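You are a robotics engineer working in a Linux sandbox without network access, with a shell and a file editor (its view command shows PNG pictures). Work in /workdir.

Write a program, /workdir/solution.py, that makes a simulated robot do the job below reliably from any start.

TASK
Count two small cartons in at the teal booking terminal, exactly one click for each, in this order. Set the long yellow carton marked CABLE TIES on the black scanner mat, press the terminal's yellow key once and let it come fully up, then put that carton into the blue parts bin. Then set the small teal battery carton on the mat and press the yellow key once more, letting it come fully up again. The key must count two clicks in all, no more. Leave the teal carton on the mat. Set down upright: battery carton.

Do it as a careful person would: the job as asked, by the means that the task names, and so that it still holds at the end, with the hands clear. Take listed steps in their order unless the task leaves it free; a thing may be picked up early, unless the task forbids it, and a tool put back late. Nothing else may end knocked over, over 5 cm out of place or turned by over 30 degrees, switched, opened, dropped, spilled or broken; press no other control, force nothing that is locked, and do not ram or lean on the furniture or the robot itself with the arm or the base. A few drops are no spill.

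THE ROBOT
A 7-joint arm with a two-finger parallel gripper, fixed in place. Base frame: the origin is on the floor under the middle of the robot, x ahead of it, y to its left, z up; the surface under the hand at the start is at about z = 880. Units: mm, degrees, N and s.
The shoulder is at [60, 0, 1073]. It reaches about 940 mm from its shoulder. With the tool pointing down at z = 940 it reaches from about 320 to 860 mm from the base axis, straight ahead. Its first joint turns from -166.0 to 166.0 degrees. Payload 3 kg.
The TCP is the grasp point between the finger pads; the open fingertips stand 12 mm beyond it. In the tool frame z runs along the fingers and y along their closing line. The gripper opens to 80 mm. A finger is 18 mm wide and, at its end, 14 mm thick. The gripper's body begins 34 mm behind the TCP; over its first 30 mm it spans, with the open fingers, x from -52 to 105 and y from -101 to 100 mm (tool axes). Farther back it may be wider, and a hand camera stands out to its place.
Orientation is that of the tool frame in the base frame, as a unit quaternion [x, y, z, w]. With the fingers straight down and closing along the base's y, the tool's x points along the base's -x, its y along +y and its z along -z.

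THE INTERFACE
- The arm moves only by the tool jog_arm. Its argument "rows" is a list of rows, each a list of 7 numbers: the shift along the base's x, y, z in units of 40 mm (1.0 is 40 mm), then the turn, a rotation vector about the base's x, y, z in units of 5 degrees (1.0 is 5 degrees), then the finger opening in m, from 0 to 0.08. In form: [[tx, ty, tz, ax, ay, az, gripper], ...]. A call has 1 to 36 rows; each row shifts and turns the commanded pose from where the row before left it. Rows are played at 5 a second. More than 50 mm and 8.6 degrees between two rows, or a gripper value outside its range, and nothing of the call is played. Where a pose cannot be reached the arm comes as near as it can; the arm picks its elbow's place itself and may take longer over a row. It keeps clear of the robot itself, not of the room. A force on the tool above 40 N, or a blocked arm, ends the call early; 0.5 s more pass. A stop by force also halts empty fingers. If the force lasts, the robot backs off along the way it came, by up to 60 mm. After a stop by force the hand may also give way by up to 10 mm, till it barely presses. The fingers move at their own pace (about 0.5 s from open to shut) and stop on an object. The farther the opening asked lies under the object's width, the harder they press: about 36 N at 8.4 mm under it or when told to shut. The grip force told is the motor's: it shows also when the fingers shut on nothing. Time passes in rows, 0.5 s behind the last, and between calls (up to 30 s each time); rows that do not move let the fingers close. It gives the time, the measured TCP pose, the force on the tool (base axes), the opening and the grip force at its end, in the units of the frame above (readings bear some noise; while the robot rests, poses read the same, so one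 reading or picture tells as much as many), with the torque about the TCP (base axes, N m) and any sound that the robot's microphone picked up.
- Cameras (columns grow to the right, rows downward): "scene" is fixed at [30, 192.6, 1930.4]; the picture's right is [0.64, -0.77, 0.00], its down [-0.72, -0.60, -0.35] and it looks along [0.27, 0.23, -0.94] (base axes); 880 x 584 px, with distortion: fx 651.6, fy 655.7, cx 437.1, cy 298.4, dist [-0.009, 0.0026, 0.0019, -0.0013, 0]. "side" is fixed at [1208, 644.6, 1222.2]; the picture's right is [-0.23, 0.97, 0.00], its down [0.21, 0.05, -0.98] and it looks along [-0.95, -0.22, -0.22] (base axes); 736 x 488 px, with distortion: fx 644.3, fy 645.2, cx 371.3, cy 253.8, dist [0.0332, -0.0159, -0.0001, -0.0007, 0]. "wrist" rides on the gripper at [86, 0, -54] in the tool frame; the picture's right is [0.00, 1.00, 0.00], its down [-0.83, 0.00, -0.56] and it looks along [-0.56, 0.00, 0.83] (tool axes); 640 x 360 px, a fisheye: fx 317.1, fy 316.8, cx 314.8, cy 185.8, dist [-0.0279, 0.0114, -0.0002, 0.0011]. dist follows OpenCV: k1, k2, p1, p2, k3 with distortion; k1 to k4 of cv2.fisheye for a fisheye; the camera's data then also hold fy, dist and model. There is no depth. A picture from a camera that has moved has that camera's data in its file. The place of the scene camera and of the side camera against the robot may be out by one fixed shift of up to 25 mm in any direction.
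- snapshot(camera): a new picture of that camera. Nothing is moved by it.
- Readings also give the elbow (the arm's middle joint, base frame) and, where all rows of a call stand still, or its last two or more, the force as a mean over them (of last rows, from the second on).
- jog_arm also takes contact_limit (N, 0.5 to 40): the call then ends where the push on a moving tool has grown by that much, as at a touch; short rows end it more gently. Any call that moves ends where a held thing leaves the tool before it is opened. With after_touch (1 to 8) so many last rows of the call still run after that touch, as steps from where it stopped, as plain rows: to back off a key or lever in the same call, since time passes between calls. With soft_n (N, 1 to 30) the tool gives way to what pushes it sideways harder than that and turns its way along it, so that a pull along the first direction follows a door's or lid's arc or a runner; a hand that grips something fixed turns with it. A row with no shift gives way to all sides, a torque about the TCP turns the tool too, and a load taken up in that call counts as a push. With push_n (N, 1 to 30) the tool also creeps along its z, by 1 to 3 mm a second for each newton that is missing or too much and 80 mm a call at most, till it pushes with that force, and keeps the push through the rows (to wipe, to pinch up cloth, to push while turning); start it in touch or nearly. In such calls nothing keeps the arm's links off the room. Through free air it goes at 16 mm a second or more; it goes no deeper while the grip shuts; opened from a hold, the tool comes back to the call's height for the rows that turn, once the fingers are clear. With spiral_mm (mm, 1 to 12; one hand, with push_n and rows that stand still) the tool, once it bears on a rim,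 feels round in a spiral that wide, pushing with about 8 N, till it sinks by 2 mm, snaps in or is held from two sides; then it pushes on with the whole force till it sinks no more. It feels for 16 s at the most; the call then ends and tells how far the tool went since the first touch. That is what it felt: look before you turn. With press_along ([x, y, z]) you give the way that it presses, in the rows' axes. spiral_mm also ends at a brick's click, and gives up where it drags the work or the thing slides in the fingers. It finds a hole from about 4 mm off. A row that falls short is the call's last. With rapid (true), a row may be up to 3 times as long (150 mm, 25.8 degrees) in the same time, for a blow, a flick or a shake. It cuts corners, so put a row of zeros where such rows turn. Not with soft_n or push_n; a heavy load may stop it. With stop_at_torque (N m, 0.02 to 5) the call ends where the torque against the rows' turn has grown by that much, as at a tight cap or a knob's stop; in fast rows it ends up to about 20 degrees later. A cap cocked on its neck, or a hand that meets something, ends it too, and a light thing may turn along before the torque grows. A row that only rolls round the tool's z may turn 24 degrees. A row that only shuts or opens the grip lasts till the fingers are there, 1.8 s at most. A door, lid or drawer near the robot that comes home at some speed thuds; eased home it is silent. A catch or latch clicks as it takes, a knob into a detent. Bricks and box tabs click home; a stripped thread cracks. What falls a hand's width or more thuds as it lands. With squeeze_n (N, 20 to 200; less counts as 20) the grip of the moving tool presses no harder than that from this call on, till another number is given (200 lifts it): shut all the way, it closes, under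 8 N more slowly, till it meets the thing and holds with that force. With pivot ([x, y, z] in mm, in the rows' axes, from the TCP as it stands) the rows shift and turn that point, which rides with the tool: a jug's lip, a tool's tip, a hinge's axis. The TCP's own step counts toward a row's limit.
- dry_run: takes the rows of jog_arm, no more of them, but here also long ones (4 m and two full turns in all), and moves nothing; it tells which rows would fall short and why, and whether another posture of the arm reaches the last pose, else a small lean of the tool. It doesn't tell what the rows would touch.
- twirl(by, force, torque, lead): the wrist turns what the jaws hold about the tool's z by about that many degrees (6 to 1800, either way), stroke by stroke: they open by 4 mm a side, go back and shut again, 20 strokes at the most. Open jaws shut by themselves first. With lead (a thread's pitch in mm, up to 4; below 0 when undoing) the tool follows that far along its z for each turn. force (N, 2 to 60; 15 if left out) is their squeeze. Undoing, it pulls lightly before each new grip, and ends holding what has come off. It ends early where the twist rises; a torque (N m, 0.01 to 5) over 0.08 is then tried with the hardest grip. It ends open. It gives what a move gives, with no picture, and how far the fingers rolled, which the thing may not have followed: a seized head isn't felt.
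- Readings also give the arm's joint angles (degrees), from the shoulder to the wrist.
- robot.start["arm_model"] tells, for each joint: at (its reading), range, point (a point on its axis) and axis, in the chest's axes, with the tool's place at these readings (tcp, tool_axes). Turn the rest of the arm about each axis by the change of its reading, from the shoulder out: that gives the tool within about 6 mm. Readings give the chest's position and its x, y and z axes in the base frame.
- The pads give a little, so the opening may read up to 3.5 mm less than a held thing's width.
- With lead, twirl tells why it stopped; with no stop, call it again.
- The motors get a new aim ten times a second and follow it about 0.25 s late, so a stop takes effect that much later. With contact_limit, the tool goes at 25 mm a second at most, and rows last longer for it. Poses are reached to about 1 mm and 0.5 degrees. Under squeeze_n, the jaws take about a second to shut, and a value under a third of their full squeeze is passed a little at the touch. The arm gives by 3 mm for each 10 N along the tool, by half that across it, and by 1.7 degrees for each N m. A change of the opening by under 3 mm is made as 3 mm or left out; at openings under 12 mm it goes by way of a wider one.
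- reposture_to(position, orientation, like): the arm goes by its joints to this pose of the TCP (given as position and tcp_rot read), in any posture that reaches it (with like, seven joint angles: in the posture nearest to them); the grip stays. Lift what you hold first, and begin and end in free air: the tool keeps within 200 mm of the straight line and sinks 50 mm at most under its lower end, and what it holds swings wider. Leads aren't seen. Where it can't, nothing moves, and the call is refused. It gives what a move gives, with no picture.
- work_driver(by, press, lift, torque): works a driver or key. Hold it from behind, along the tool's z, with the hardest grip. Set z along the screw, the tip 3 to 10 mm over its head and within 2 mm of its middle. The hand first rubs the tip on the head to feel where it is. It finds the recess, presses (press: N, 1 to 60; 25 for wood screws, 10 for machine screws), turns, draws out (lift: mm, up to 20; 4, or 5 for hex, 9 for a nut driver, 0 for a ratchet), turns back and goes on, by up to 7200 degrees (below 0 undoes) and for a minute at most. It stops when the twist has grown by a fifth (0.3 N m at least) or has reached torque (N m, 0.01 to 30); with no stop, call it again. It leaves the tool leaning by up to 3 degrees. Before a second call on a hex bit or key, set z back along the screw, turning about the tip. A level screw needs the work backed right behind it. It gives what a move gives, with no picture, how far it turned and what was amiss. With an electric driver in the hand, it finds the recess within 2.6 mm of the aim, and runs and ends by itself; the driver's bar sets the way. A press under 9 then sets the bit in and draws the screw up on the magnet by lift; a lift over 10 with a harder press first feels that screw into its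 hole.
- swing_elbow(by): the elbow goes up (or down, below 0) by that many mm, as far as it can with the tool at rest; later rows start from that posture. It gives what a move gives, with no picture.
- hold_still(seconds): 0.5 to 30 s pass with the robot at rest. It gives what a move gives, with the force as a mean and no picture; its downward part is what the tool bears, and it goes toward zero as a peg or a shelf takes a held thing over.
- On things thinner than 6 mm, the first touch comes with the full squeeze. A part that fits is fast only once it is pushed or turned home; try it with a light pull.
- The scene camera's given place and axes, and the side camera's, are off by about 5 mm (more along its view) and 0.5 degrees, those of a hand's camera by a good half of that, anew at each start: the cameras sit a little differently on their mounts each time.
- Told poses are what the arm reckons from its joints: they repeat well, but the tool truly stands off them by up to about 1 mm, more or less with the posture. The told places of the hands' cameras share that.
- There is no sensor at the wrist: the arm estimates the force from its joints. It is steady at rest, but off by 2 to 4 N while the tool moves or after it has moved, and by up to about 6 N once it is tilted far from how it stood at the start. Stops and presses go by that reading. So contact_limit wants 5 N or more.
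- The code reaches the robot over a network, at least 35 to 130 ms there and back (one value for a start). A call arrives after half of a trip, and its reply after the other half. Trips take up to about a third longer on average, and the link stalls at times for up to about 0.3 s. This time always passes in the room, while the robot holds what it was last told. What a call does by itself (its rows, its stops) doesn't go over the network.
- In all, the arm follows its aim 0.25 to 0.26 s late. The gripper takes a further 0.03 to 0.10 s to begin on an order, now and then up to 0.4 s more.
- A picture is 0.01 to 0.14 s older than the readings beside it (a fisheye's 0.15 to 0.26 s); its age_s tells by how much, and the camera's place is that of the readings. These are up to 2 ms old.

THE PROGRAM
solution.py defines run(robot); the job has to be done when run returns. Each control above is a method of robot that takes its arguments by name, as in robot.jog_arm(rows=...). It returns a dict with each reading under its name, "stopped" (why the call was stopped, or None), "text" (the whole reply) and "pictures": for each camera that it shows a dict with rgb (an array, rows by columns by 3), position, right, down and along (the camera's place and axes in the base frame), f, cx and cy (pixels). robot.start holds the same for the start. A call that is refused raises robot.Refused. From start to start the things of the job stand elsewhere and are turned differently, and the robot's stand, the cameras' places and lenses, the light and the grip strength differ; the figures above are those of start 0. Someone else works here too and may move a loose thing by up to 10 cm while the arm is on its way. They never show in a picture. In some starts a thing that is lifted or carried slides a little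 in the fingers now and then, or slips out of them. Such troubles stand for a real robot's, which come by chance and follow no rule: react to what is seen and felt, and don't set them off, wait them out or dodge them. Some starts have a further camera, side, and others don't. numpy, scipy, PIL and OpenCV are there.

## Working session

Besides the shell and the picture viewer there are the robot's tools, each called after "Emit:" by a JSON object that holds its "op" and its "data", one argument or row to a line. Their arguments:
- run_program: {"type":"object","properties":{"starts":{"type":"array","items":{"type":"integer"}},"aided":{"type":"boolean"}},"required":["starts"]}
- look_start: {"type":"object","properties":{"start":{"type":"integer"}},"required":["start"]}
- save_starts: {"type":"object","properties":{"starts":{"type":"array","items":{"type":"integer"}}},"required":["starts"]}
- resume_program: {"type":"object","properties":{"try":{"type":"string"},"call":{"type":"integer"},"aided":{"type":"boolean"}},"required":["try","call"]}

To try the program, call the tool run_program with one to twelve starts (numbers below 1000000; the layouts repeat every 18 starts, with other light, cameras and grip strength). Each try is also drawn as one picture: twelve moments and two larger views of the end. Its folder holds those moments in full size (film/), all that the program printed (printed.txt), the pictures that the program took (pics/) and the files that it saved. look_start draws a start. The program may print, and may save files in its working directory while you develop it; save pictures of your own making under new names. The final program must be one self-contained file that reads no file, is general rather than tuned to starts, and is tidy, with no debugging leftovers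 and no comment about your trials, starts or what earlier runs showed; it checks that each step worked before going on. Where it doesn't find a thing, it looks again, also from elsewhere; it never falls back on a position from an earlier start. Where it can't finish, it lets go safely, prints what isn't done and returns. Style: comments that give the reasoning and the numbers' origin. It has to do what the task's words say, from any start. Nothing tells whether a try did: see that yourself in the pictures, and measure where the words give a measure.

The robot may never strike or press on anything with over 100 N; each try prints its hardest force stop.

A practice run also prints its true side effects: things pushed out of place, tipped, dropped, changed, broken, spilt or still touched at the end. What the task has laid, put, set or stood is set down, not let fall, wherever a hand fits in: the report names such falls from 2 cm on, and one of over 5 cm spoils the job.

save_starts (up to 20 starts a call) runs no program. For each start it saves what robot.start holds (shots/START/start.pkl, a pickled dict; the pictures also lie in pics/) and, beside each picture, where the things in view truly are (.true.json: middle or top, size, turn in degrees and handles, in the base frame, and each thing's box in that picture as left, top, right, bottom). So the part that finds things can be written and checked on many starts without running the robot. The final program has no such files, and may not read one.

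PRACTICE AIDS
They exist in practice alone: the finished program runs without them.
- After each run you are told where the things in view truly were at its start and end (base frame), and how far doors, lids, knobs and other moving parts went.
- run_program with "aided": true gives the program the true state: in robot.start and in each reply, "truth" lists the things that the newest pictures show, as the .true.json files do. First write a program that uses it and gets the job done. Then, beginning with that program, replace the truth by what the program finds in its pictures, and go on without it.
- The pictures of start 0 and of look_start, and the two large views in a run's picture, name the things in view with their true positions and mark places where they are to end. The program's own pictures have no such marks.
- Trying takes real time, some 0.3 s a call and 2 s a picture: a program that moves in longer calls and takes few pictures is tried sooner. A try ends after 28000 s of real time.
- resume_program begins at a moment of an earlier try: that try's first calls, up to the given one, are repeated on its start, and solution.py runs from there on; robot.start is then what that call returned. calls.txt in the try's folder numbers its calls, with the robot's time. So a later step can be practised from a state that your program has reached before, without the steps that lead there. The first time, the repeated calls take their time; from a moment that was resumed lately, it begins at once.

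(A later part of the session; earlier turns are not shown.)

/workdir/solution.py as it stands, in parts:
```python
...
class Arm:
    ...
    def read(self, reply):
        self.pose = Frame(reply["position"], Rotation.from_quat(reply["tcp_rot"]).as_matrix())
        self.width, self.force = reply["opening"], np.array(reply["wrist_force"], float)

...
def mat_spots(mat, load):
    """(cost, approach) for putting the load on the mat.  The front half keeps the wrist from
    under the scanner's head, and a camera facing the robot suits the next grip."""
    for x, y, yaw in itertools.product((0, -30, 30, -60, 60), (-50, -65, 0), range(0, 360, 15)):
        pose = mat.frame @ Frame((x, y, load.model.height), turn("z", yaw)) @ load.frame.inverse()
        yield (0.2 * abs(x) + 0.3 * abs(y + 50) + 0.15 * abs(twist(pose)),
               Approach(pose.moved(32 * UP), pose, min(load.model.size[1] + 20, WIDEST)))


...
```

```bash
cd /workdir && cat src/b_see.py src/z_dev.py dev/build.sh dev/dg.py
```

```text
# ---------------------------------------------------------------------------------------------
# Seeing
# ---------------------------------------------------------------------------------------------

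# Ranges of hue (degrees), saturation and value.  They are wide enough for a colour cast of some
# 12 degrees; the wood (saturation up to 0.52) stays under the cartons' yellow (0.65 and more).
COLOURS = {
    "yellow": ((36, 68), (0.60, 1), (0.18, 1)),
    "key": ((36, 68), (0.38, 1), (0.35, 1)),
    "green": ((85, 138), (0.40, 1), (0.15, 1)),
    "teal": ((146, 197), (0.30, 1), (0.10, 1)),
    "blue": ((204, 236), (0.42, 1), (0.08, 1)),
    "wood": ((15, 65), (0.12, 0.6), (0.25, 1)),
    "black": ((0, 360), (0, 0.33), (0, 0.42)),
}
FISHEYE_RIM = 325  # px from the middle; beyond it the hand camera's picture is dark
SLIDES = (0, 1, 5)  # of x, y, z and the turns about them: how a standing thing can move


class View:
    """One picture with its camera."""

    def __init__(self, picture):
        self.camera = picture
        self.origin = np.array(picture["position"], float)
        self.axes = np.array([picture["right"], picture["down"], picture["along"]], float)
        self.rgb = cv2.GaussianBlur(np.asarray(picture["rgb"], np.float32) / 255, (0, 0), 0.8)
        self.hsv = cv2.cvtColor(self.rgb, cv2.COLOR_RGB2HSV)
        self.masks = {}
        self.clear = np.ones(self.rgb.shape[:2], np.float32)  # 0 where the picture tells nothing
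        if picture.get("model") == "fisheye":
            rows, columns = np.indices(self.clear.shape)
            self.clear[np.hypot(columns - picture["cx"], rows - picture["cy"]) > FISHEYE_RIM] = 0

    def moved(self, motion):
        """This view, with the camera's told place corrected by a motion in the base frame."""
        view = copy.copy(self)
        view.origin, view.axes = motion(self.origin), self.axes @ motion.R.T
        return view

    def project(self, points):
        """Pixel (column, row) of each point, by OpenCV's two lens models."""
        camera, k = self.camera, self.camera.get("dist", np.zeros(5))
        x, y, z = np.moveaxis((points - self.origin) @ self.axes.T, -1, 0)
        if camera.get("model") == "fisheye":
            radius = np.hypot(x, y) + 1e-9
            angle = np.minimum(np.arctan2(radius, z), 1.6)
            s = angle ** 2
            scale = angle * (1 + s * (k[0] + s * (k[1] + s * (k[2] + s * k[3])))) / radius
            a, b = x * scale, y * scale
        else:
            x, y = x / np.maximum(z, 1), y / np.maximum(z, 1)
            s = np.minimum(x * x + y * y, 1.5)  # farther out the polynomial would fold back
            scale = 1 + s * (k[0] + s * (k[1] + s * k[4]))
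            a = x * scale + 2 * k[2] * x * y + k[3] * (s + 2 * x * x)
            b = y * scale + k[2] * (s + 2 * y * y) + 2 * k[3] * x * y
        return np.stack([camera["f"] * a + camera["cx"],
                         camera.get("fy", camera["f"]) * b + camera["cy"]], axis=-1)

    def pixels_per_mm(self, points):
        return self.camera["f"] / np.linalg.norm(points - self.origin, axis=-1)

    def mask(self, colour):
        if colour not in self.masks:
            low, high = np.array(COLOURS[colour], float).T
            self.masks[colour] = (cv2.inRange(self.hsv, low, high + 1e-3) > 0).astype(np.float32)
        return self.masks[colour]

    def without(self, solids, border=4):
        """This view, with the picture left out of account where the (frame, solid) pairs show."""
        covered = np.zeros(self.clear.shape, np.uint8)
        for frame, solid in solids:
            pixels = np.clip(self.project(frame(solid.wire)), -5000, 5000).astype(np.int32)
            cv2.fillConvexPoly(covered, cv2.convexHull(pixels), 1)
        covered = cv2.dilate(covered, np.ones((2 * border + 1,) * 2, np.uint8))
        rest = copy.copy(self)
        rest.clear = self.clear * (1 - covered)
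        return rest

    def share(self, colour, points):
        """The share of the points (last axis but one) in view that show the colour, and of
        all the points the share that is in view."""
        pixels = self.project(points)
        clear = sample(self.clear, pixels)
        hits = (sample(self.mask(colour), pixels) * clear).sum(axis=-1)
        return hits / np.maximum(clear.sum(axis=-1), 1e-6), clear.mean(axis=-1)


def sample(image, pixels):
    """The image between its pixels; 0 outside it."""
    return ndimage.map_coordinates(image, [pixels[..., 1], pixels[..., 0]], order=1)


def outline(view, model, samples, places, axes):
    """For many poses at once: the edge samples' pixels, their outward normals in the picture,
    and their weights.  Only those on the outline count, between a face seen and a face turned
    away, and little where print may reach the edge."""
    points, directions, faces = samples
    eyes = np.einsum("ni,nij->nj", view.origin - places, axes)
    facing = eyes @ model.shape.normals.T > model.shape.offsets
    on_outline = facing[:, faces[:, 0]] != facing[:, faces[:, 1]]

    def pixels_of(local):
        return view.project(local @ axes.transpose(0, 2, 1) + places[:, None])

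    pixels = pixels_of(points)
    along = pixels_of(points + directions) - pixels
    normals = along[..., ::-1] * (1, -1) / (np.linalg.norm(along, axis=-1, keepdims=True) + 1e-9)
    outward = pixels - pixels_of(points + 0.02 * (model.shape.corners.mean(axis=0) - points))
    normals *= np.sign((normals * outward).sum(axis=-1, keepdims=True))
    return pixels, normals, on_outline * model.trust(points)


def rate(view, model, samples, places, axes, slack):
    """Score poses from 0 to 1: the model's colour has to end within `slack` mm of its outline,
    and its top has to show.  What is out of view counts as half borne out."""
    pixels, normals, weights = outline(view, model, samples, places, axes)
    probe = normals * np.maximum(slack * view.pixels_per_mm(places), 2.5)[:, None, None]
    mask = view.mask(model.colour)
    inside = np.max([sample(mask, pixels - depth * probe) for depth in (0.3, 1, 1.7)], axis=0)
    ground = view.mask(model.ground) if model.ground else 1 - mask
    clear = sample(view.clear, pixels + probe) * sample(view.clear, pixels - probe)
    borne_out = inside * sample(ground, pixels + probe) * clear + 0.4 * (1 - clear)
    edges = (borne_out * weights).sum(axis=1) / np.maximum(weights.sum(axis=1), 1)
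    colour, points = model.face
    face, in_view = view.share(colour, points @ axes.transpose(0, 2, 1) + places[:, None])
    # Print and contents cover up to 0.4 of a top; a mere glimpse of it tells nothing.
    return edges * np.where(in_view < 0.25, 1, np.minimum(0.3 + face / 0.6 * 0.7, 1))


def edge_offsets(view, model, pixels, normals, reach):
    """How far out along each normal the model's colour ends (px), and how distinct that is."""
    steps = np.arange(-reach - 2, reach + 2.1, 0.5)
    line = pixels[:, None] + steps[None, :, None] * normals[:, None]
    mask = sample(view.mask(model.colour), line)
    drop = np.maximum(mask[:, :-8] + mask[:, 2:-6] - mask[:, 6:-2] - mask[:, 8:], 0) / 2
    clear = sample(view.clear, line)
    drop *= (clear[:, :-8] > 0.99) & (clear[:, 8:] > 0.99)
    # A threshold only says which edge is meant; the steepest change of colour says where it is.
    rgb = np.stack([sample(view.rgb[..., channel], line) for channel in range(3)], axis=-1)
    change = np.linalg.norm(rgb[:, 5:-3] - rgb[:, 3:-5], axis=-1)
    # Where the colour comes back farther out, the edge is most likely one of the print.
    beyond = np.maximum.accumulate(mask[:, :7:-1], axis=1)[:, ::-1]
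    steps = steps[4:-4]
    merit = np.minimum(drop, 0.5) * change * (1 - 0.8 * beyond) / (1 + (steps / reach) ** 2)
    best = np.argmax(merit, axis=1)
    return steps[best], drop[np.arange(len(best)), best]


def nudge(amounts, freedoms):
    """A small motion, by so many mm and degrees in each of the freedoms."""
    motion = np.zeros(6)
    motion[list(freedoms)] = amounts
    return Frame(motion[:3], Rotation.from_rotvec(motion[3:], degrees=True).as_matrix())


class Misfit:
    """For points on a thing's outline: how far outside them the edge in the picture lies, in mm
    and within `slack`, and how much each counts."""

    def __init__(self, view, thing, slack):
        model, frame = thing.model, thing.frame
        pixels, normals, weights = (
            part[0] for part in outline(view, model, model.dense, frame.p[None], frame.R[None]))
        self.view, self.points = view, frame(model.dense[0])[weights > 0]
        self.pixels, normals, weights = (part[weights > 0] for part in (pixels, normals, weights))
        # The near end of a held carton shows several times as large as the far end.
        self.scale = view.pixels_per_mm(thing.middle())
        nearness = view.pixels_per_mm(self.points)[:, None] / self.scale
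        offsets, distinct = edge_offsets(view, model, self.pixels, normals * nearness,
                                         max(slack * self.scale, 3))
        self.offsets, self.weights = offsets / self.scale, weights * (distinct > 0.3)
        self.outward = normals / nearness / self.scale

    def effect(self, frame, freedoms):
        """How far out the points would go if they moved with the frame by 1 in each freedom."""
        local = frame.inverse()(self.points)
        shifts = [self.view.project((frame @ nudge(one, freedoms))(local)) - self.pixels
                  for one in np.eye(len(freedoms))]
        return (np.array(shifts) * self.outward).sum(axis=-1).T


DAMPING = 0.03  # holds still a freedom about which the pictures say nothing


def reweighted(effect, offsets, weights, tolerance, amounts):
    """Improve the amounts of the freedoms (columns of `effect`) that explain the offsets, with
    little regard to those that stay more than the tolerance off."""
    for _ in range(4):
        weighted = effect.T * weights / (1 + ((offsets - effect @ amounts) / tolerance) ** 2) ** 2
        amounts = np.linalg.solve(weighted @ effect + DAMPING * np.eye(len(amounts)), weighted @ offsets)
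    return amounts


def consensus(effect, offsets, weights, tolerance):
    """The amounts that explain most of the offsets.  Edges of print and of neighbouring things
    may mislead the first guess, so guesses from a few samples each compete first."""
    count, freedoms = effect.shape
    if weights.sum() < 1:
        return np.zeros(freedoms)
    drawn = np.random.default_rng(0).choice(count, (120, freedoms + 1), p=weights / weights.sum())
    rows = effect[drawn].transpose(0, 2, 1)
    guesses = np.linalg.solve(rows @ effect[drawn] + DAMPING * np.eye(freedoms),
                              rows @ offsets[drawn][..., None])[..., 0]
    support = 1 / (1 + ((offsets - guesses @ effect.T) / tolerance) ** 2) @ weights
    best = guesses[np.argmax(support - 0.01 * (guesses ** 2).sum(axis=1))]
    return reweighted(effect, offsets, weights, tolerance, best)


def refine(view, thing, freedoms=SLIDES, slack=None):
    """Move the thing, in its own axes and the given freedoms, till its outline lies on the edges."""
    model, frame = thing.model, thing.frame
    for share in (1, 1, 0.5, 0.3):
        misfit = Misfit(view, Thing(model, frame), share * (slack or 1.6 * model.step))
        tolerance = max(1, 1.5 / misfit.scale)  # the models hold to 1 mm, an edge's place to 1.5 px
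        frame = frame @ nudge(consensus(misfit.effect(frame, freedoms), misfit.offsets,
                                        misfit.weights, tolerance), freedoms)
    score = rate(view, model, model.dense, frame.p[None], frame.R[None], 2.0)[0]
    return Thing(model, frame, score)


def calibrate(sightings, things):
    """How the hand camera truly sits, as a motion of its told place in the tool frame.

    `sightings` are (tool pose, view) from different sides.  A camera that is off its told place
    sees the same fixed things at different places, so its error and their places can be solved
    for together.  The things are moved to those places.
    """
    mount = Frame()
    for slack in (14, 14, 8, 5, 4):  # the camera is out by some 5, which may show double
        effects, misfits = [], []
        for (pose, view), (number, thing) in itertools.product(sightings, enumerate(things)):
            misfit = Misfit(view.moved(pose @ mount @ pose.inverse()), thing, slack)
            effect = np.zeros((len(misfit.points), 6 + 3 * len(things)))
            effect[:, :6] = -misfit.effect(pose @ mount, range(6))
            effect[:, 6 + 3 * number:9 + 3 * number] = misfit.effect(thing.frame, SLIDES)
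            effects.append(effect)
            misfits.append(misfit)
        amounts = reweighted(np.vstack(effects), np.concatenate([misfit.offsets for misfit in misfits]),
                             np.concatenate([misfit.weights for misfit in misfits]), slack / 2.5,
                             np.zeros(6 + 3 * len(things)))
        mount = mount @ nudge(amounts[:6], range(6))
        for thing, slides in zip(things, amounts[6:].reshape(-1, 3)):
            thing.frame = thing.frame @ nudge(slides, SLIDES)
    return mount


def search(view, model, floor, around, radius):
    """The best fit of the model standing on `floor` within `radius` of a point, or None."""
    span = np.arange(-radius, radius + 1, model.step)
    grid = np.stack(np.meshgrid(span, span), axis=-1).reshape(-1, 2)
    grid = grid[np.linalg.norm(grid, axis=1) <= radius] + around[:2]
    places = np.column_stack([grid, np.full(len(grid), floor + model.height)])
    places = places[sample(view.clear, view.project(places)) > 0.5]
    hint = np.ones(len(places))
    for colour, spread in model.cues:
        hint = np.minimum(hint, view.share(colour, places[:, None] + ring(spread))[0])
    likeliest = np.argsort(-hint)[:700]  # several times the grid points that a thing covers
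    places = places[likeliest[hint[likeliest] > 0.35]]
    if not len(places):
        return None
    starts = []
    for yaw in model.yaws:
        axes = turn("z", yaw)
        scores = rate(view, model, model.sparse, places, np.tile(axes, (len(places), 1, 1)), model.step)
        starts.append(Thing(model, Frame(places[np.argmax(scores)], axes), scores.max()))
    starts.sort(key=lambda start: -start.score)
    best = max((refine(view, start) for start in starts[:5]), key=lambda fit: fit.score)
    about_face = Thing(model, best.frame @ Frame(R=turn("z", 180)))  # the bin looks much alike so
    return max(best, refine(view, best), refine(view, about_face), key=lambda fit: fit.score)



# ---- development tail: logging only ----
import pickle as _pk, time as _tm
_LOG=[];_T={'t':0,'truth':None}
_TN={'ties':'cable tie box','cells':'battery box','bin':'parts bin'}
def _f(fr):
    e=Rotation.from_matrix(fr.R).as_euler('ZYX',degrees=True);return f"{np.round(fr.p,1).tolist()} {np.round(e,1).tolist()}"
def _truth(name):
    for t in _T['truth'] or []:
        if t['name']==_TN.get(name): return f" TRUE {t['centre']} y{t['yaw']} t{t['tilt']}"
    return ''
def _wrap(cls,n,show):
    f=getattr(cls,n)
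    def g(self,*a,**k):
        try: r=f(self,*a,**k)
        except Exception as e:
            if n=='jog': print(f"{_T['t']:6.1f} jog !! {e!r} {_T.get('last')}")
            raise
        s=show(self,r,*a,**k)
        if s: print(f"{_T['t']:6.1f} {n} {s}")
        return r
    setattr(cls,n,g)
_rd=Arm.read
def _read(self,reply):
    _rd(self,reply);_T['t']=reply.get('t',0);_T['last']=(reply.get('stopped'),reply['opening'],reply['position'])
Arm.read=_read
def _pic(self,camera):
    o=self.robot.snapshot(camera=camera);_T['truth']=o.get('truth');p=o['pictures'][camera]
    _LOG.append(dict(t=_T['t'],cam=camera,pic=p,p=self.pose.p,R=self.pose.R,width=self.width,truth=o.get('truth'),fits=[]));return p
Arm.picture=_pic
_rf=refine
def _note(kind,name,fit):
    if fit is None: return f'{name} None'+_truth(name)
    mi=[(k,i) for k,v in MODELS.items() for i,m in enumerate(v) if m is fit.model][0]
    if _LOG:_LOG[-1]['fits'].append((kind,mi,fit.frame.p,fit.frame.R,fit.score))
    return f"#{len(_LOG)-1} {mi} s{fit.score:.2f} {_f(fit.frame)}"+_truth(mi[0])
def refine(view,thing,*a,**k):
    r=_rf(view,thing,*a,**k);import sys;c=sys._getframe(1).f_code.co_name
    if c not in('search','<genexpr>','find','<listcomp>'): print(f"{_T['t']:6.1f}   {c}",_note(c,'',r),f'gap {r.frame.gap_to(thing.frame):.1f}')
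    return r
_wrap(Job,'find',lambda s,r,v,n,*a,**k:v.camera.get('model','')[:4]+' '+_note('find',n,r))
_wrap(Job,'check_load',lambda s,r,v:f'{r} '+_note('load','',_rf(v,Thing(s.arm.load.model,s.arm.pose@s.arm.load.frame),IN_GRIP,3))+f' as kept {_f(s.arm.pose@s.arm.load.frame)}')
_wrap(Job,'in_bin',lambda s,r:str(r))
_wrap(Job,'take_over',lambda s,r,n:f'load {_f(s.arm.load.frame)}')
_wrap(Job,'survey',lambda s,r:f'mount {_f(s.mount)} mat {_f(s.things["mat"].frame)} term {_f(s.things["terminal"].frame)} scene {s.scene_error.p.round(1)}')
_wrap(Job,'choose',lambda s,r,o,j,p:f'{p}: {r[0].pose.p.round().tolist()} {hand_angles(r[0].pose).round().tolist()} tw{twist(r[0].pose):.0f} sp{length(wrist_middle(r[0].pose)-SHOULDER):.0f}')
_wrap(Arm,'can_follow',lambda s,r,w:'' if r else 'NO '+str([x.p.round().tolist() for x in w]))
_wrap(Arm,'jog',lambda s,r,p,**k:f"n{len(p)} {k or ''} -> {r['position']} err{s.pose.gap_to(p[-1]):.1f} F{r['wrist_force']} w{r['opening']} g{r['finger_force']} q{np.round(r['joint angles']).astype(int).tolist()} {r.get('heard','')} {(r['stopped'] or '')[:70]}")
_run=run
def run(robot):
    try:_run(robot)
    finally:_pk.dump(_LOG,open('log.pkl','wb'))
cd /workdir; if [ "$1" = final ]; then cat src/[a-y]_*.py > solution.py; else cat src/[a-z]_*.py > solution.py; fi; python3 -m py_compile solution.py; rm -rf __pycache__
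"""dg.py RUN..: digest with fit errors"""
import sys,glob,re,ast,numpy as np
for n in sys.argv[1:]:
    r,_,s=n.partition(':')
    for d in sorted(glob.glob(f'/workdir/runs/{int(r):03d}_start{s or "*"}'),key=lambda d:int(d.split('start')[-1])):
        print('==',d.split('/')[-1]);E=[];snd=[]
        for l in open(d+'/printed.txt'):
            l=l.rstrip()
            m=re.match(r" *([\d.]+) +(\w+) (\w+ )?#(-?\d+) \('(\w+)', (\d)\) s([\d.]+) (\[.*?\]) (\[.*?\]) TRUE (\[.*?\]) y(\S+) t(\d+)",l)
            if m:
                p,a,t=map(ast.literal_eval,(m[8],m[9],m[10]));dy=(a[0]-float(m[11])+90)%180-90
                if m[3]!='radi ': E.append(f"{m[2][:5]}{m[4]}:{m[5][0]}{m[6] if m[6]!='0' else ''} s{m[7][1:] if m[7][0]=='0' else 1} e{np.hypot(p[0]-t[0],p[1]-t[1]):.0f}/{dy:.0f}")
            elif ' survey ' in l or 'can_follow' in l or not re.match(r' *[\d.]+ ',l) or '!!' in l or 'passed its' in l or 'blocked' in l or 'check_load True' in l: print('  ',l[:190])
            m=re.search(r'\] ([a-z, ]+?) (stopped|$)',l+' ') if ' jog ' in l else None
            if m and m[1].strip() and not m[1].startswith('stopped'): snd.append(l.split()[0]+':'+m[1])
        print('   sounds',snd);print('   '+' | '.join(E))
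```

```bash
cd /workdir && ls runs | tail -20 && ls runs/016_start6 runs/016_start6/pics runs/016_start6/film && cat dev/lg.py
```

```text
002_start0
003_start0
004_start0
005_start9
009_start1
010_start1
011_start1
012_start11
012_start17
012_start6
012_start7
013_start6
014_start6
015_start6
016_start16
016_start17
016_start3
016_start6
runs/016_start6:
calls.txt
film
film.png
log.pkl
pics
printed.txt
solution.py

runs/016_start6/film:
00_0s.png
01_16s.png
02_27s.png
03_39s.png
04_55s.png
05_65s.png
06_84s.png
07_92s.png
08_109s.png
09_123s.png
10_134s.png
11_156s.png

runs/016_start6/pics:
000_scene.json
000_scene.png
000_side.json
000_side.png
000_wrist.json
000_wrist.png
001_scene.json
001_scene.png
003_wrist.json
003_wrist.png
007_wrist.json
007_wrist.png
010_wrist.json
010_wrist.png
014_wrist.json
014_wrist.png
018_wrist.json
018_wrist.png
021_wrist.json
021_wrist.png
024_scene.json
024_scene.png
028_wrist.json
028_wrist.png
035_wrist.json
035_wrist.png
040_scene.json
040_scene.png
041_wrist.json
041_wrist.png
067_wrist.json
067_wrist.png
071_wrist.json
071_wrist.png
075_wrist.json
075_wrist.png
079_wrist.json
079_wrist.png
081_scene.json
081_scene.png
084_wrist.json
084_wrist.png
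094_wrist.json
094_wrist.png
099_wrist.json
099_wrist.png
103_wrist.json
103_wrist.png
106_wrist.json
106_wrist.png
109_scene.json
109_scene.png
112_wrist.json
112_wrist.png
122_wrist.json
122_wrist.png
127_scene.json
127_scene.png
128_wrist.json
128_wrist.png
152_wrist.json
152_wrist.png
"""lg.py RUN[:START] i j k ... | a-b : logged pictures with the fits drawn"""
import sys,pickle,glob
from cam import np,cv2
exec(''.join(open(f'/workdir/src/{n}.py').read() for n in('a_geom','b_see','c_move','d_job')))
def log(run):
    r,_,s=str(run).partition(':')
    return pickle.load(open(glob.glob(f'/workdir/runs/{int(r):03d}_start{s or "*"}/log.pkl')[0],'rb'))
def pic(e,i,extra=()):
    v=View(e['pic']);im=cv2.cvtColor(np.asarray(e['pic']['rgb']),cv2.COLOR_RGB2BGR).copy()
    for f in [Thing(MODELS[mi[0]][mi[1]],Frame(p,R),s) for k,mi,p,R,s in e['fits']]+list(extra):
        px,_,w=(a[0] for a in outline(v,f.model,f.model.dense,f.frame.p[None],f.frame.R[None]))
        for q in px[w>0]: cv2.circle(im,(int(q[0]),int(q[1])),1,(0,0,255),-1)
    im=cv2.resize(im,(640,360)) if im.shape[1]!=640 else im
    cv2.putText(im,f"#{i} t{e['t']:.0f} "+' '.join(f'{f[0]}:{f[4]:.2f}' for f in e['fits']),(4,18),0,.6,(255,0,255),2);return im
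def sheet(T,cols=3,out='/workdir/v/a.png'):
    while len(T)%cols:T.append(np.zeros_like(T[0]))
    im=np.vstack([np.hstack(T[i:i+cols]) for i in range(0,len(T),cols)]);k=min(1,1500/im.shape[1])
    cv2.imwrite(out,cv2.resize(im,None,fx=k,fy=k,interpolation=cv2.INTER_AREA))
if __name__=='__main__':
    T=[]
    for a in sys.argv[1:]:
        if ':' in a: L=log(a); continue
        for i in (range(int(a.split('-')[0]),int(a.split('-')[1])+1) if '-' in a else [int(a)]): T.append(pic(L[i],i))
    sheet(T,2 if len(T)<=4 else 3 if len(T)<=12 else 4)
```

View /workdir/runs/016_start6/film.png

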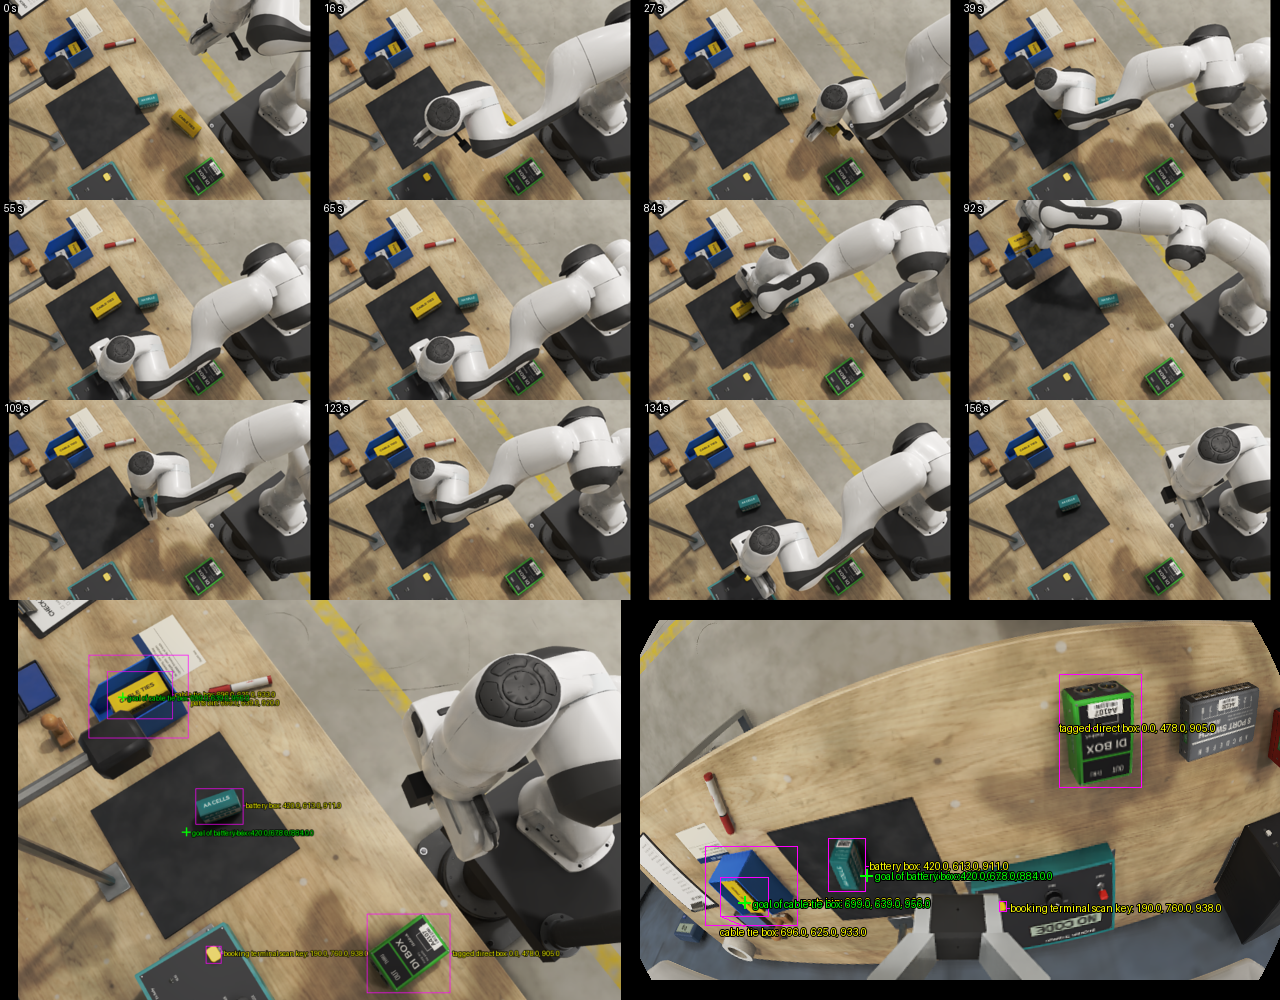

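```bash
cd /workdir && sh dev/build.sh && python3 - <<'E'
s=open('solution.py').read()
s=s.replace("0.3 * abs(y + 50)","3 * abs(y)").replace("0.2 * abs(x) +","3 * abs(x) +")
open('solution.py','w').write(s)
E
grep -n "3 \* abs(y)" solution.py; cat dev/sum.sh; cat dev/ed.py
```

```text
789:        yield (3 * abs(x) + 3 * abs(y) + 0.15 * abs(twist(pose)),
# sum.sh RUN... : short digest of runs
cd /workdir/runs
for n in "$@"; do for d in $(printf "%03d" $n)_*; do echo "== $d"; grep -v -E '^ *[0-9.]+ ' $d/printed.txt | cut -c1-200; echo "clicks: $(grep -o 'click' $d/printed.txt | grep -c .) thuds: $(grep -c thud $d/printed.txt)  NO-routes: $(grep -c 'can_follow NO' $d/printed.txt)"; done; done
def ed(p,*pairs):
    p='/workdir/src/'+p;s=open(p).read()
    for a,b in zip(pairs[::2],pairs[1::2]):
        assert s.count(a)==1,(s.count(a),a)
        s=s.replace(a,b)
    open(p,'w').write(s)
```

Emit:
{"op": "run_program", "data": {
  "starts": [0,2],
  "aided": true
}}

```text
start 0: the program ran to its end; ended at 175 s after 152 calls; force stops 0; side effects: none; picture: runs/017_start0/film.png
truly, at the start (base frame, mm): cable tie box middle [135.0, 452.0, 900.0], turned 47.0 degrees; scanner mat top [420.0, 578.0, 884.0], turned 0.0 degrees; booking terminal scan key middle [190.0, 660.0, 938.0], slid to -0.0 (shut 0.0, open 3.0); parts bin middle [700.0, 540.0, 920.0], turned 180.0 degrees; battery box middle [372.0, 278.0, 907.0], turned -177.0 degrees; tagged direct box middle [0.0, 378.0, 905.0], turned 0.0 degrees; booking terminal power switch middle [0.0, 667.0, 955.0], turned to 50.0 degrees (shut 0.0, open 50.0); tagged network switch middle [-230.0, 398.0, 895.0], turned 5.0 degrees; booking terminal mode dial middle [90.0, 662.0, 947.0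], turned to 0.0 degrees (shut 0.0, open 100.0)
truly, at the end (base frame, mm): cable tie box middle [702.0, 530.0, 933.0], turned 90.0 degrees; scanner mat top [420.0, 578.0, 884.0], turned 0.0 degrees; booking terminal scan key middle [190.0, 660.0, 938.0], slid to -0.0 (shut 0.0, open 3.0); parts bin middle [700.0, 540.0, 920.0], turned 180.0 degrees; battery box middle [361.0, 513.0, 911.0], turned -120.0 degrees; tagged direct box middle [0.0, 378.0, 905.0], turned 0.0 degrees; booking terminal mode dial middle [90.0, 662.0, 947.0], turned to 0.0 degrees (shut 0.0, open 100.0); booking terminal power switch middle [0.0, 667.0, 955.0], turned to 50.0 degrees (shut 0.0, open 50.0)
truly, parts that move: booking terminal scan key slides from 0 (shut) to 3 (open) mm: -0 at the start, -0 to 2.9 on the way, -0 at the end; booking terminal power switch turns from 0 (shut) to 50 (open) degrees: 50 at the start, 50 to 50 on the way, 50 at the end; booking terminal mode dial turns from 0 (shut) to 100 (open) degrees: 0 at the start, 0 to 0 on the way, 0 at the end
ure_key #32 ('terminal', 0) s0.89 [189.3, 655.4, 942.2] [-0.1, 0.0, 0.0] gap 0.8
 154.9 choose to the key: [189.0, 652.0, 954.0] [270.0, 20.0, 0.0] tw-11 sp513
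 156.9 jog n4  -> [189.4, 650.0, 958.9] err0.5 F[0.8, 1.9, 0.0] w0.0 g0.0 q[96, 21, -18, 116, 22, 25, -28]  
 157.7 jog n1  -> [189.4, 650.3, 957.9] err0.4 F[0.9, 0.6, 0.6] w0.0 g0.0 q[96, 21, -18, 116, 22, 25, -28]  
 158.5 jog n1  -> [189.4, 650.3, 958.0] err0.7 F[0.9, 0.6, 0.5] w0.0 g0.0 q[96, 21, -18, 116, 22, 25, -28]  
 159.3 jog n1  -> [189.6, 650.3, 957.2] err0.4 F[0.8, 0.5, 0.5] w0.0 g0.0 q[96, 21, -18, 116, 22, 25, -28]  
 160.1 jog n1  -> [189.7, 650.9, 956.3] err0.5 F[0.0, 0.3, -0.5] w0.0 g0.1 q[96, 21, -18, 116, 22, 25, -28]  
 160.9 jog n1  -> [189.7, 651.0, 956.6] err0.9 F[0.0, 0.4, -0.3] w0.0 g0.0 q[96, 21, -18, 116, 22, 25, -28]  
 161.7 jog n1  -> [189.7, 651.2, 955.5] err0.5 F[0.5, 0.6, -0.4] w0.0 g0.0 q[96, 21, -18, 116, 22, 25, -28]  
 162.5 jog n1  -> [188.9, 651.7, 954.2] err1.1 F[0.4, 0.6, 2.0] w0.0 g0.1 q[96, 21, -17, 116, 22, 25, -28]  
 163.3 jog n1  -> [189.0, 651.7, 954.5] err0.9 F[0.5, 0.7, 1.8] w0.0 g0.1 q[96, 21, -17, 116, 23, 25, -28]  
 164.1 jog n1  -> [189.6, 652.6, 953.3] err1.1 F[1.8, 0.2, 0.2] w0.0 g0.0 q[96, 22, -17, 115, 23, 25, -28]  
 164.8 jog n1  -> [189.7, 652.6, 953.4] err0.7 F[1.7, 0.3, 0.1] w0.0 g0.0 q[96, 22, -17, 116, 23, 25, -28]  
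 165.6 jog n1  -> [189.9, 652.6, 952.4] err0.5 F[1.1, 1.4, 0.5] w0.0 g0.1 q[96, 22, -17, 116, 23, 25, -28]  
 166.4 jog n1  -> [189.6, 652.4, 952.1] err0.6 F[1.1, 1.1, 0.6] w0.0 g0.3 q[96, 22, -17, 116, 23, 25, -28]  
 167.2 jog n1  -> [189.6, 652.4, 952.1] err0.6 F[1.3, 1.0, 0.5] w0.0 g0.0 q[96, 22, -17, 116, 23, 25, -28]  
 168.0 jog n1  -> [189.7, 652.8, 951.3] err0.3 F[1.4, 2.1, 1.8] w0.0 g0.1 q[96, 22, -17, 115, 23, 25, -28]  
 168.8 jog n1  -> [189.7, 652.8, 950.9] err0.3 F[1.4, 2.1, 2.1] w0.0 g0.0 q[96, 22, -17, 115, 23, 25, -28]  
 169.6 jog n1  -> [189.6, 653.1, 950.3] err0.1 F[1.9, 0.7, 2.6] w0.0 g0.0 q[96, 22, -17, 115, 23, 25, -28] click 
 170.4 jog n1  -> [189.6, 653.1, 950.1] err0.4 F[1.1, 1.6, 3.0] w0.0 g0.1 q[96, 22, -17, 115, 23, 25, -28]  
 171.8 jog n4  -> [189.3, 629.2, 1013.4] err1.5 F[1.4, 1.7, -1.8] w0.0 g0.0 q[97, 12, -20, 119, 16, 30, -24]  
 175.2 jog n14  -> [168.4, 364.4, 1201.1] err1.1 F[1.1, 1.6, -0.9] w0.0 g0.1 q[94, -37, -15, 134, -10, 77, 10]  
 175.2 find fish #33 ('cells', 0) s0.94 [361.5, 513.7, 938.0] [60.4, 0.0, 0.0] TRUE [361.0, 513.0, 911.0] y-120.0 t0
Both cartons are counted in.

start 2: the program ran to its end; ended at 165 s after 135 calls; force stops 0; side effects: none; picture: runs/017_start2/film.png
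truly, at the start (base frame, mm): cable tie box middle [135.0, 535.0, 900.0], turned -132.0 degrees; scanner mat top [420.0, 578.0, 884.0], turned 0.0 degrees; booking terminal scan key middle [190.0, 660.0, 938.0], slid to -0.0 (shut 0.0, open 3.0); parts bin middle [700.0, 540.0, 920.0], turned 180.0 degrees; battery box middle [532.0, 294.0, 907.0], turned -140.0 degrees; marker pen middle [630.0, 338.0, 889.0], turned 70.0 degrees
truly, at the end (base frame, mm): cable tie box middle [700.0, 530.0, 933.0], turned -91.0 degrees; scanner mat top [420.0, 578.0, 884.0], turned 0.0 degrees; booking terminal scan key middle [190.0, 660.0, 938.0], slid to -0.0 (shut 0.0, open 3.0); parts bin middle [700.0, 540.0, 920.0], turned 180.0 degrees; battery box middle [361.0, 578.0, 911.0], turned -120.0 degrees; tagged direct box middle [0.0, 378.0, 905.0], turned 0.0 degrees; booking terminal mode dial middle [90.0, 662.0, 947.0], turned to 0.0 degrees (shut 0.0, open 100.0); booking terminal power switch middle [0.0, 667.0, 955.0], turned to 50.0 degrees (shut 0.0, open 50.0)
truly, parts that move: booking terminal scan key slides from 0 (shut) to 3 (open) mm: -0 at the start, -0 to 2.4 on the way, -0 at the end; booking terminal mode dial turns from 0 (shut) to 100 (open) degrees: 0 at the start, 0 to 0 on the way, 0 at the end; booking terminal power switch turns from 0 (shut) to 50 (open) degrees: 50 at the start, 50 to 50 on the way, 50 at the end
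 #28 ('cells', 0) s0.92 [363.3, 580.2, 938.0] [60.1, 0.0, 0.0] TRUE [361.0, 578.0, 911.0] y-120.0 t0
 145.6   measure_key #29 ('terminal', 0) s0.88 [189.1, 655.5, 942.4] [-0.3, 0.0, 0.0] gap 2.0
 145.6 choose to the key: [190.0, 652.0, 954.0] [270.0, 20.0, 0.0] tw-11 sp513
 147.6 jog n4  -> [190.2, 650.5, 958.1] err0.8 F[-1.4, -1.1, 2.4] w0.0 g0.0 q[46, 24, 33, 116, -18, 25, 0]  
 148.4 jog n1  -> [190.1, 650.4, 958.3] err0.8 F[-1.4, -1.1, 2.4] w0.0 g0.0 q[46, 24, 33, 116, -18, 25, 0]  
 149.2 jog n1  -> [190.1, 650.6, 957.1] err0.6 F[-1.2, -1.2, 2.0] w0.0 g0.0 q[46, 24, 33, 116, -18, 25, 0]  
 150.0 jog n1  -> [190.3, 651.4, 957.1] err0.8 F[-1.3, -1.4, 2.2] w0.0 g0.0 q[46, 24, 33, 116, -18, 25, 0]  
 150.8 jog n1  -> [190.8, 651.4, 956.2] err0.6 F[-1.1, -1.1, 2.5] w0.0 g0.1 q[46, 24, 33, 116, -18, 25, 0]  
 151.6 jog n1  -> [190.8, 651.4, 956.3] err0.7 F[-1.1, -1.1, 2.4] w0.0 g0.1 q[46, 24, 33, 116, -18, 25, 0]  
 152.4 jog n1  -> [189.6, 651.8, 955.2] err1.3 F[-0.7, -1.3, 2.3] w0.0 g0.1 q[46, 24, 33, 116, -18, 25, 0]  
 153.2 jog n1  -> [189.8, 651.8, 954.1] err0.6 F[-0.9, -1.3, 2.1] w0.0 g0.1 q[46, 24, 33, 116, -18, 25, 0]  
 153.9 jog n1  -> [189.9, 651.8, 954.2] err0.7 F[-0.8, -1.3, 2.1] w0.0 g0.0 q[46, 24, 33, 116, -18, 25, 0]  
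 154.7 jog n1  -> [190.0, 652.8, 953.2] err0.9 F[-0.7, -1.3, 2.2] w0.0 g0.1 q[46, 24, 33, 115, -18, 25, 0]  
 155.5 jog n1  -> [190.2, 652.9, 952.4] err0.3 F[-0.3, -1.5, 3.2] w0.0 g0.1 q[46, 24, 32, 116, -19, 25, 0]  
 156.3 jog n1  -> [190.1, 652.8, 952.5] err0.7 F[-0.6, -0.9, 2.1] w0.0 g0.0 q[46, 24, 32, 116, -19, 25, 0]  
 157.1 jog n1  -> [190.1, 652.9, 952.2] err0.3 F[-0.6, -0.3, 4.0] w0.0 g0.3 q[46, 24, 32, 116, -19, 24, 0]  
 157.9 jog n1  -> [190.0, 653.0, 951.6] err0.2 F[-0.4, -0.2, 4.4] w0.0 g0.0 q[46, 25, 32, 116, -19, 24, 0]  
 158.7 jog n1  -> [190.0, 653.0, 951.4] err0.4 F[-0.5, -0.2, 4.6] w0.0 g0.1 q[46, 25, 32, 116, -19, 24, 0]  
 159.5 jog n1  -> [190.1, 653.4, 950.5] err0.4 F[-0.4, -0.8, 5.3] w0.0 g0.1 q[47, 25, 32, 115, -19, 24, 0] click 
 160.3 jog n1  -> [190.1, 653.5, 950.5] err0.6 F[-0.5, -0.8, 5.3] w0.0 g0.0 q[47, 25, 32, 115, -19, 24, 0]  
 161.7 jog n4  -> [189.6, 629.6, 1012.1] err2.1 F[0.4, -0.8, 0.5] w0.0 g0.1 q[40, 15, 39, 119, -9, 30, -6]  
 165.3 jog n15  -> [181.0, 360.5, 1200.2] err0.3 F[-0.4, -0.5, 1.8] w0.0 g0.0 q[38, -40, 25, 134, 17, 79, -16]  
 165.3 find fish #30 ('cells', 0) s0.92 [362.1, 579.0, 938.0] [59.6, 0.0, 0.0] TRUE [361.0, 578.0, 911.0] y-120.0 t0
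Both cartons are counted in.
```

```bash
cd /workdir/dev && python3 dg.py 17; grep -h "onto the mat" ../runs/017_*/printed.txt
```

```text
== 017_start0
     13.5 survey mount [0.4, -0.4, -3.8] [0.0, -0.1, -0.0] mat [420.4, 578.7, 884.0] [0.1, 0.0, 0.0] term [189.4, 657.1, 942.0] [-0.1, 0.0, 0.0] scene [ 9.  -2.9  0. ]
     31.1 jog !! Slipped('the carton left the fingers') ('stopped in row 5: the held thing left the tool; the commanded pose is now the measured one', 29.6, [225.2, 493.0, 937.2])
   The fingers have lost the CABLE TIES carton.
     94.0 jog n12  -> [602.3, 493.9, 1077.8] err223.7 F[2.6, -0.1, -1.1] w80.0 g0.1 q[79, 34, -48, 85, 31, 59, -17]  stopped in row 4: the arm was blocked; the commanded pose is now the m
   Hindered: stopped in row 4: the arm was blocked; the commanded pose is now the measured one.
   Both cartons are counted in.
   sounds ['82.9:click', '169.6:click']
   find4:t s.99 e1/0 | confi5:t s.98 e1/0 | take_6:t s.72 e1/0 | find8:t s.82 e1/0 | find9:t s.97 e1/0 | confi10:t s.99 e1/0 | take_11:t s.72 e1/-0 | check13:t s.71 e0/0 | check13:t s.71 e0/0 | check13:t s.71 e0/0 | check13:t s.70 e1/0 | check13:t s.67 e3/0 | check13:t s.71 e0/0 | find14:t s.95 e2/0 | find17:b s.93 e0/0 | find18:b s.93 e1/0 | find19:t s.94 e2/0 | confi20:t s1 e0/0 | take_21:t s.98 e0/-0 | check23:t s.98 e0/0 | check23:t s.40 e12/-0 | check23:t s.41 e3/-0 | check23:t s.32 e5/-0 | check23:t s.41 e3/-0 | check23:t s.98 e0/0 | check23:b s.50 e1/-1 | find25:c s.96 e1/-0 | confi26:c s.98 e2/-0 | take_27:c s.75 e1/-0 | check29:c s.75 e1/-0 | check29:c s.75 e1/-0 | check29:c s.75 e1/-0 | check29:c s.38 e12/-0 | check29:c s.75 e1/-0 | check29:c s.75 e1/-0 | find30:c s.99 e1/0 | find33:c s.94 e1/0
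== 017_start2
     15.5 survey mount [-0.9, -0.9, -5.4] [0.1, -0.1, -0.1] mat [420.3, 578.7, 884.0] [-0.0, 0.0, 0.0] term [189.5, 658.7, 942.0] [-0.1, 0.0, 0.0] scene [-12.8   5.5   0. ]
   Hindered: the CABLE TIES carton is not where it was.
   Both cartons are counted in.
   sounds ['63.9:click', '159.5:click']
   find3:b s.82 e3/0 | find4:t s.98 e1/0 | confi5:t s1 e1/0 | take_6:t s.73 e1/0 | check8:t s.71 e2/-0 | check8:t s.71 e2/-0 | check8:t s.71 e2/-0 | check8:t s.39 e10/-0 | check8:t s.52 e7/-0 | check8:t s.71 e2/-0 | find9:t s.93 e3/0 | find12:b s.85 e1/-0 | find13:t s.88 e4/0 | confi14:t s.00 e84/2 | find14:t s.61 e2/1 | find15:b s.84 e0/-0 | find16:t s.99 e1/0 | confi17:t s1 e1/-0 | take_18:t s.95 e1/-0 | check20:t s.98 e0/-0 | check20:t s.40 e12/-0 | check20:t s.98 e0/-0 | check20:t s.41 e13/-0 | check20:t s.98 e0/-0 | check20:t s.98 e0/-0 | check20:b s.54 e1/-1 | find22:c s.95 e0/0 | confi23:c s.97 e1/0 | take_24:c s.68 e1/0 | check26:c s.70 e1/0 | check26:c s.70 e1/0 | check26:c s.70 e1/0 | check26:c s.57 e5/0 | check26:c s.70 e1/0 | check26:c s.70 e1/0 | find27:c s1 e1/-0 | find30:c s.92 e1/-0
  26.6 choose onto the mat: [420.0, 579.0, 908.0] [240.0, 0.0, 0.0] tw-2 sp595
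  47.0 choose onto the mat: [421.0, 579.0, 908.0] [240.0, -0.0, 0.0] tw-2 sp596
 137.9 choose onto the mat: [361.0, 514.0, 922.0] [240.0, 0.0, 0.0] tw-0 sp510
  29.0 choose onto the mat: [420.0, 579.0, 909.0] [240.0, -0.0, 0.0] tw-2 sp596
 127.0 choose onto the mat: [361.0, 579.0, 922.0] [240.0, 0.0, 0.0] tw3 sp566
```

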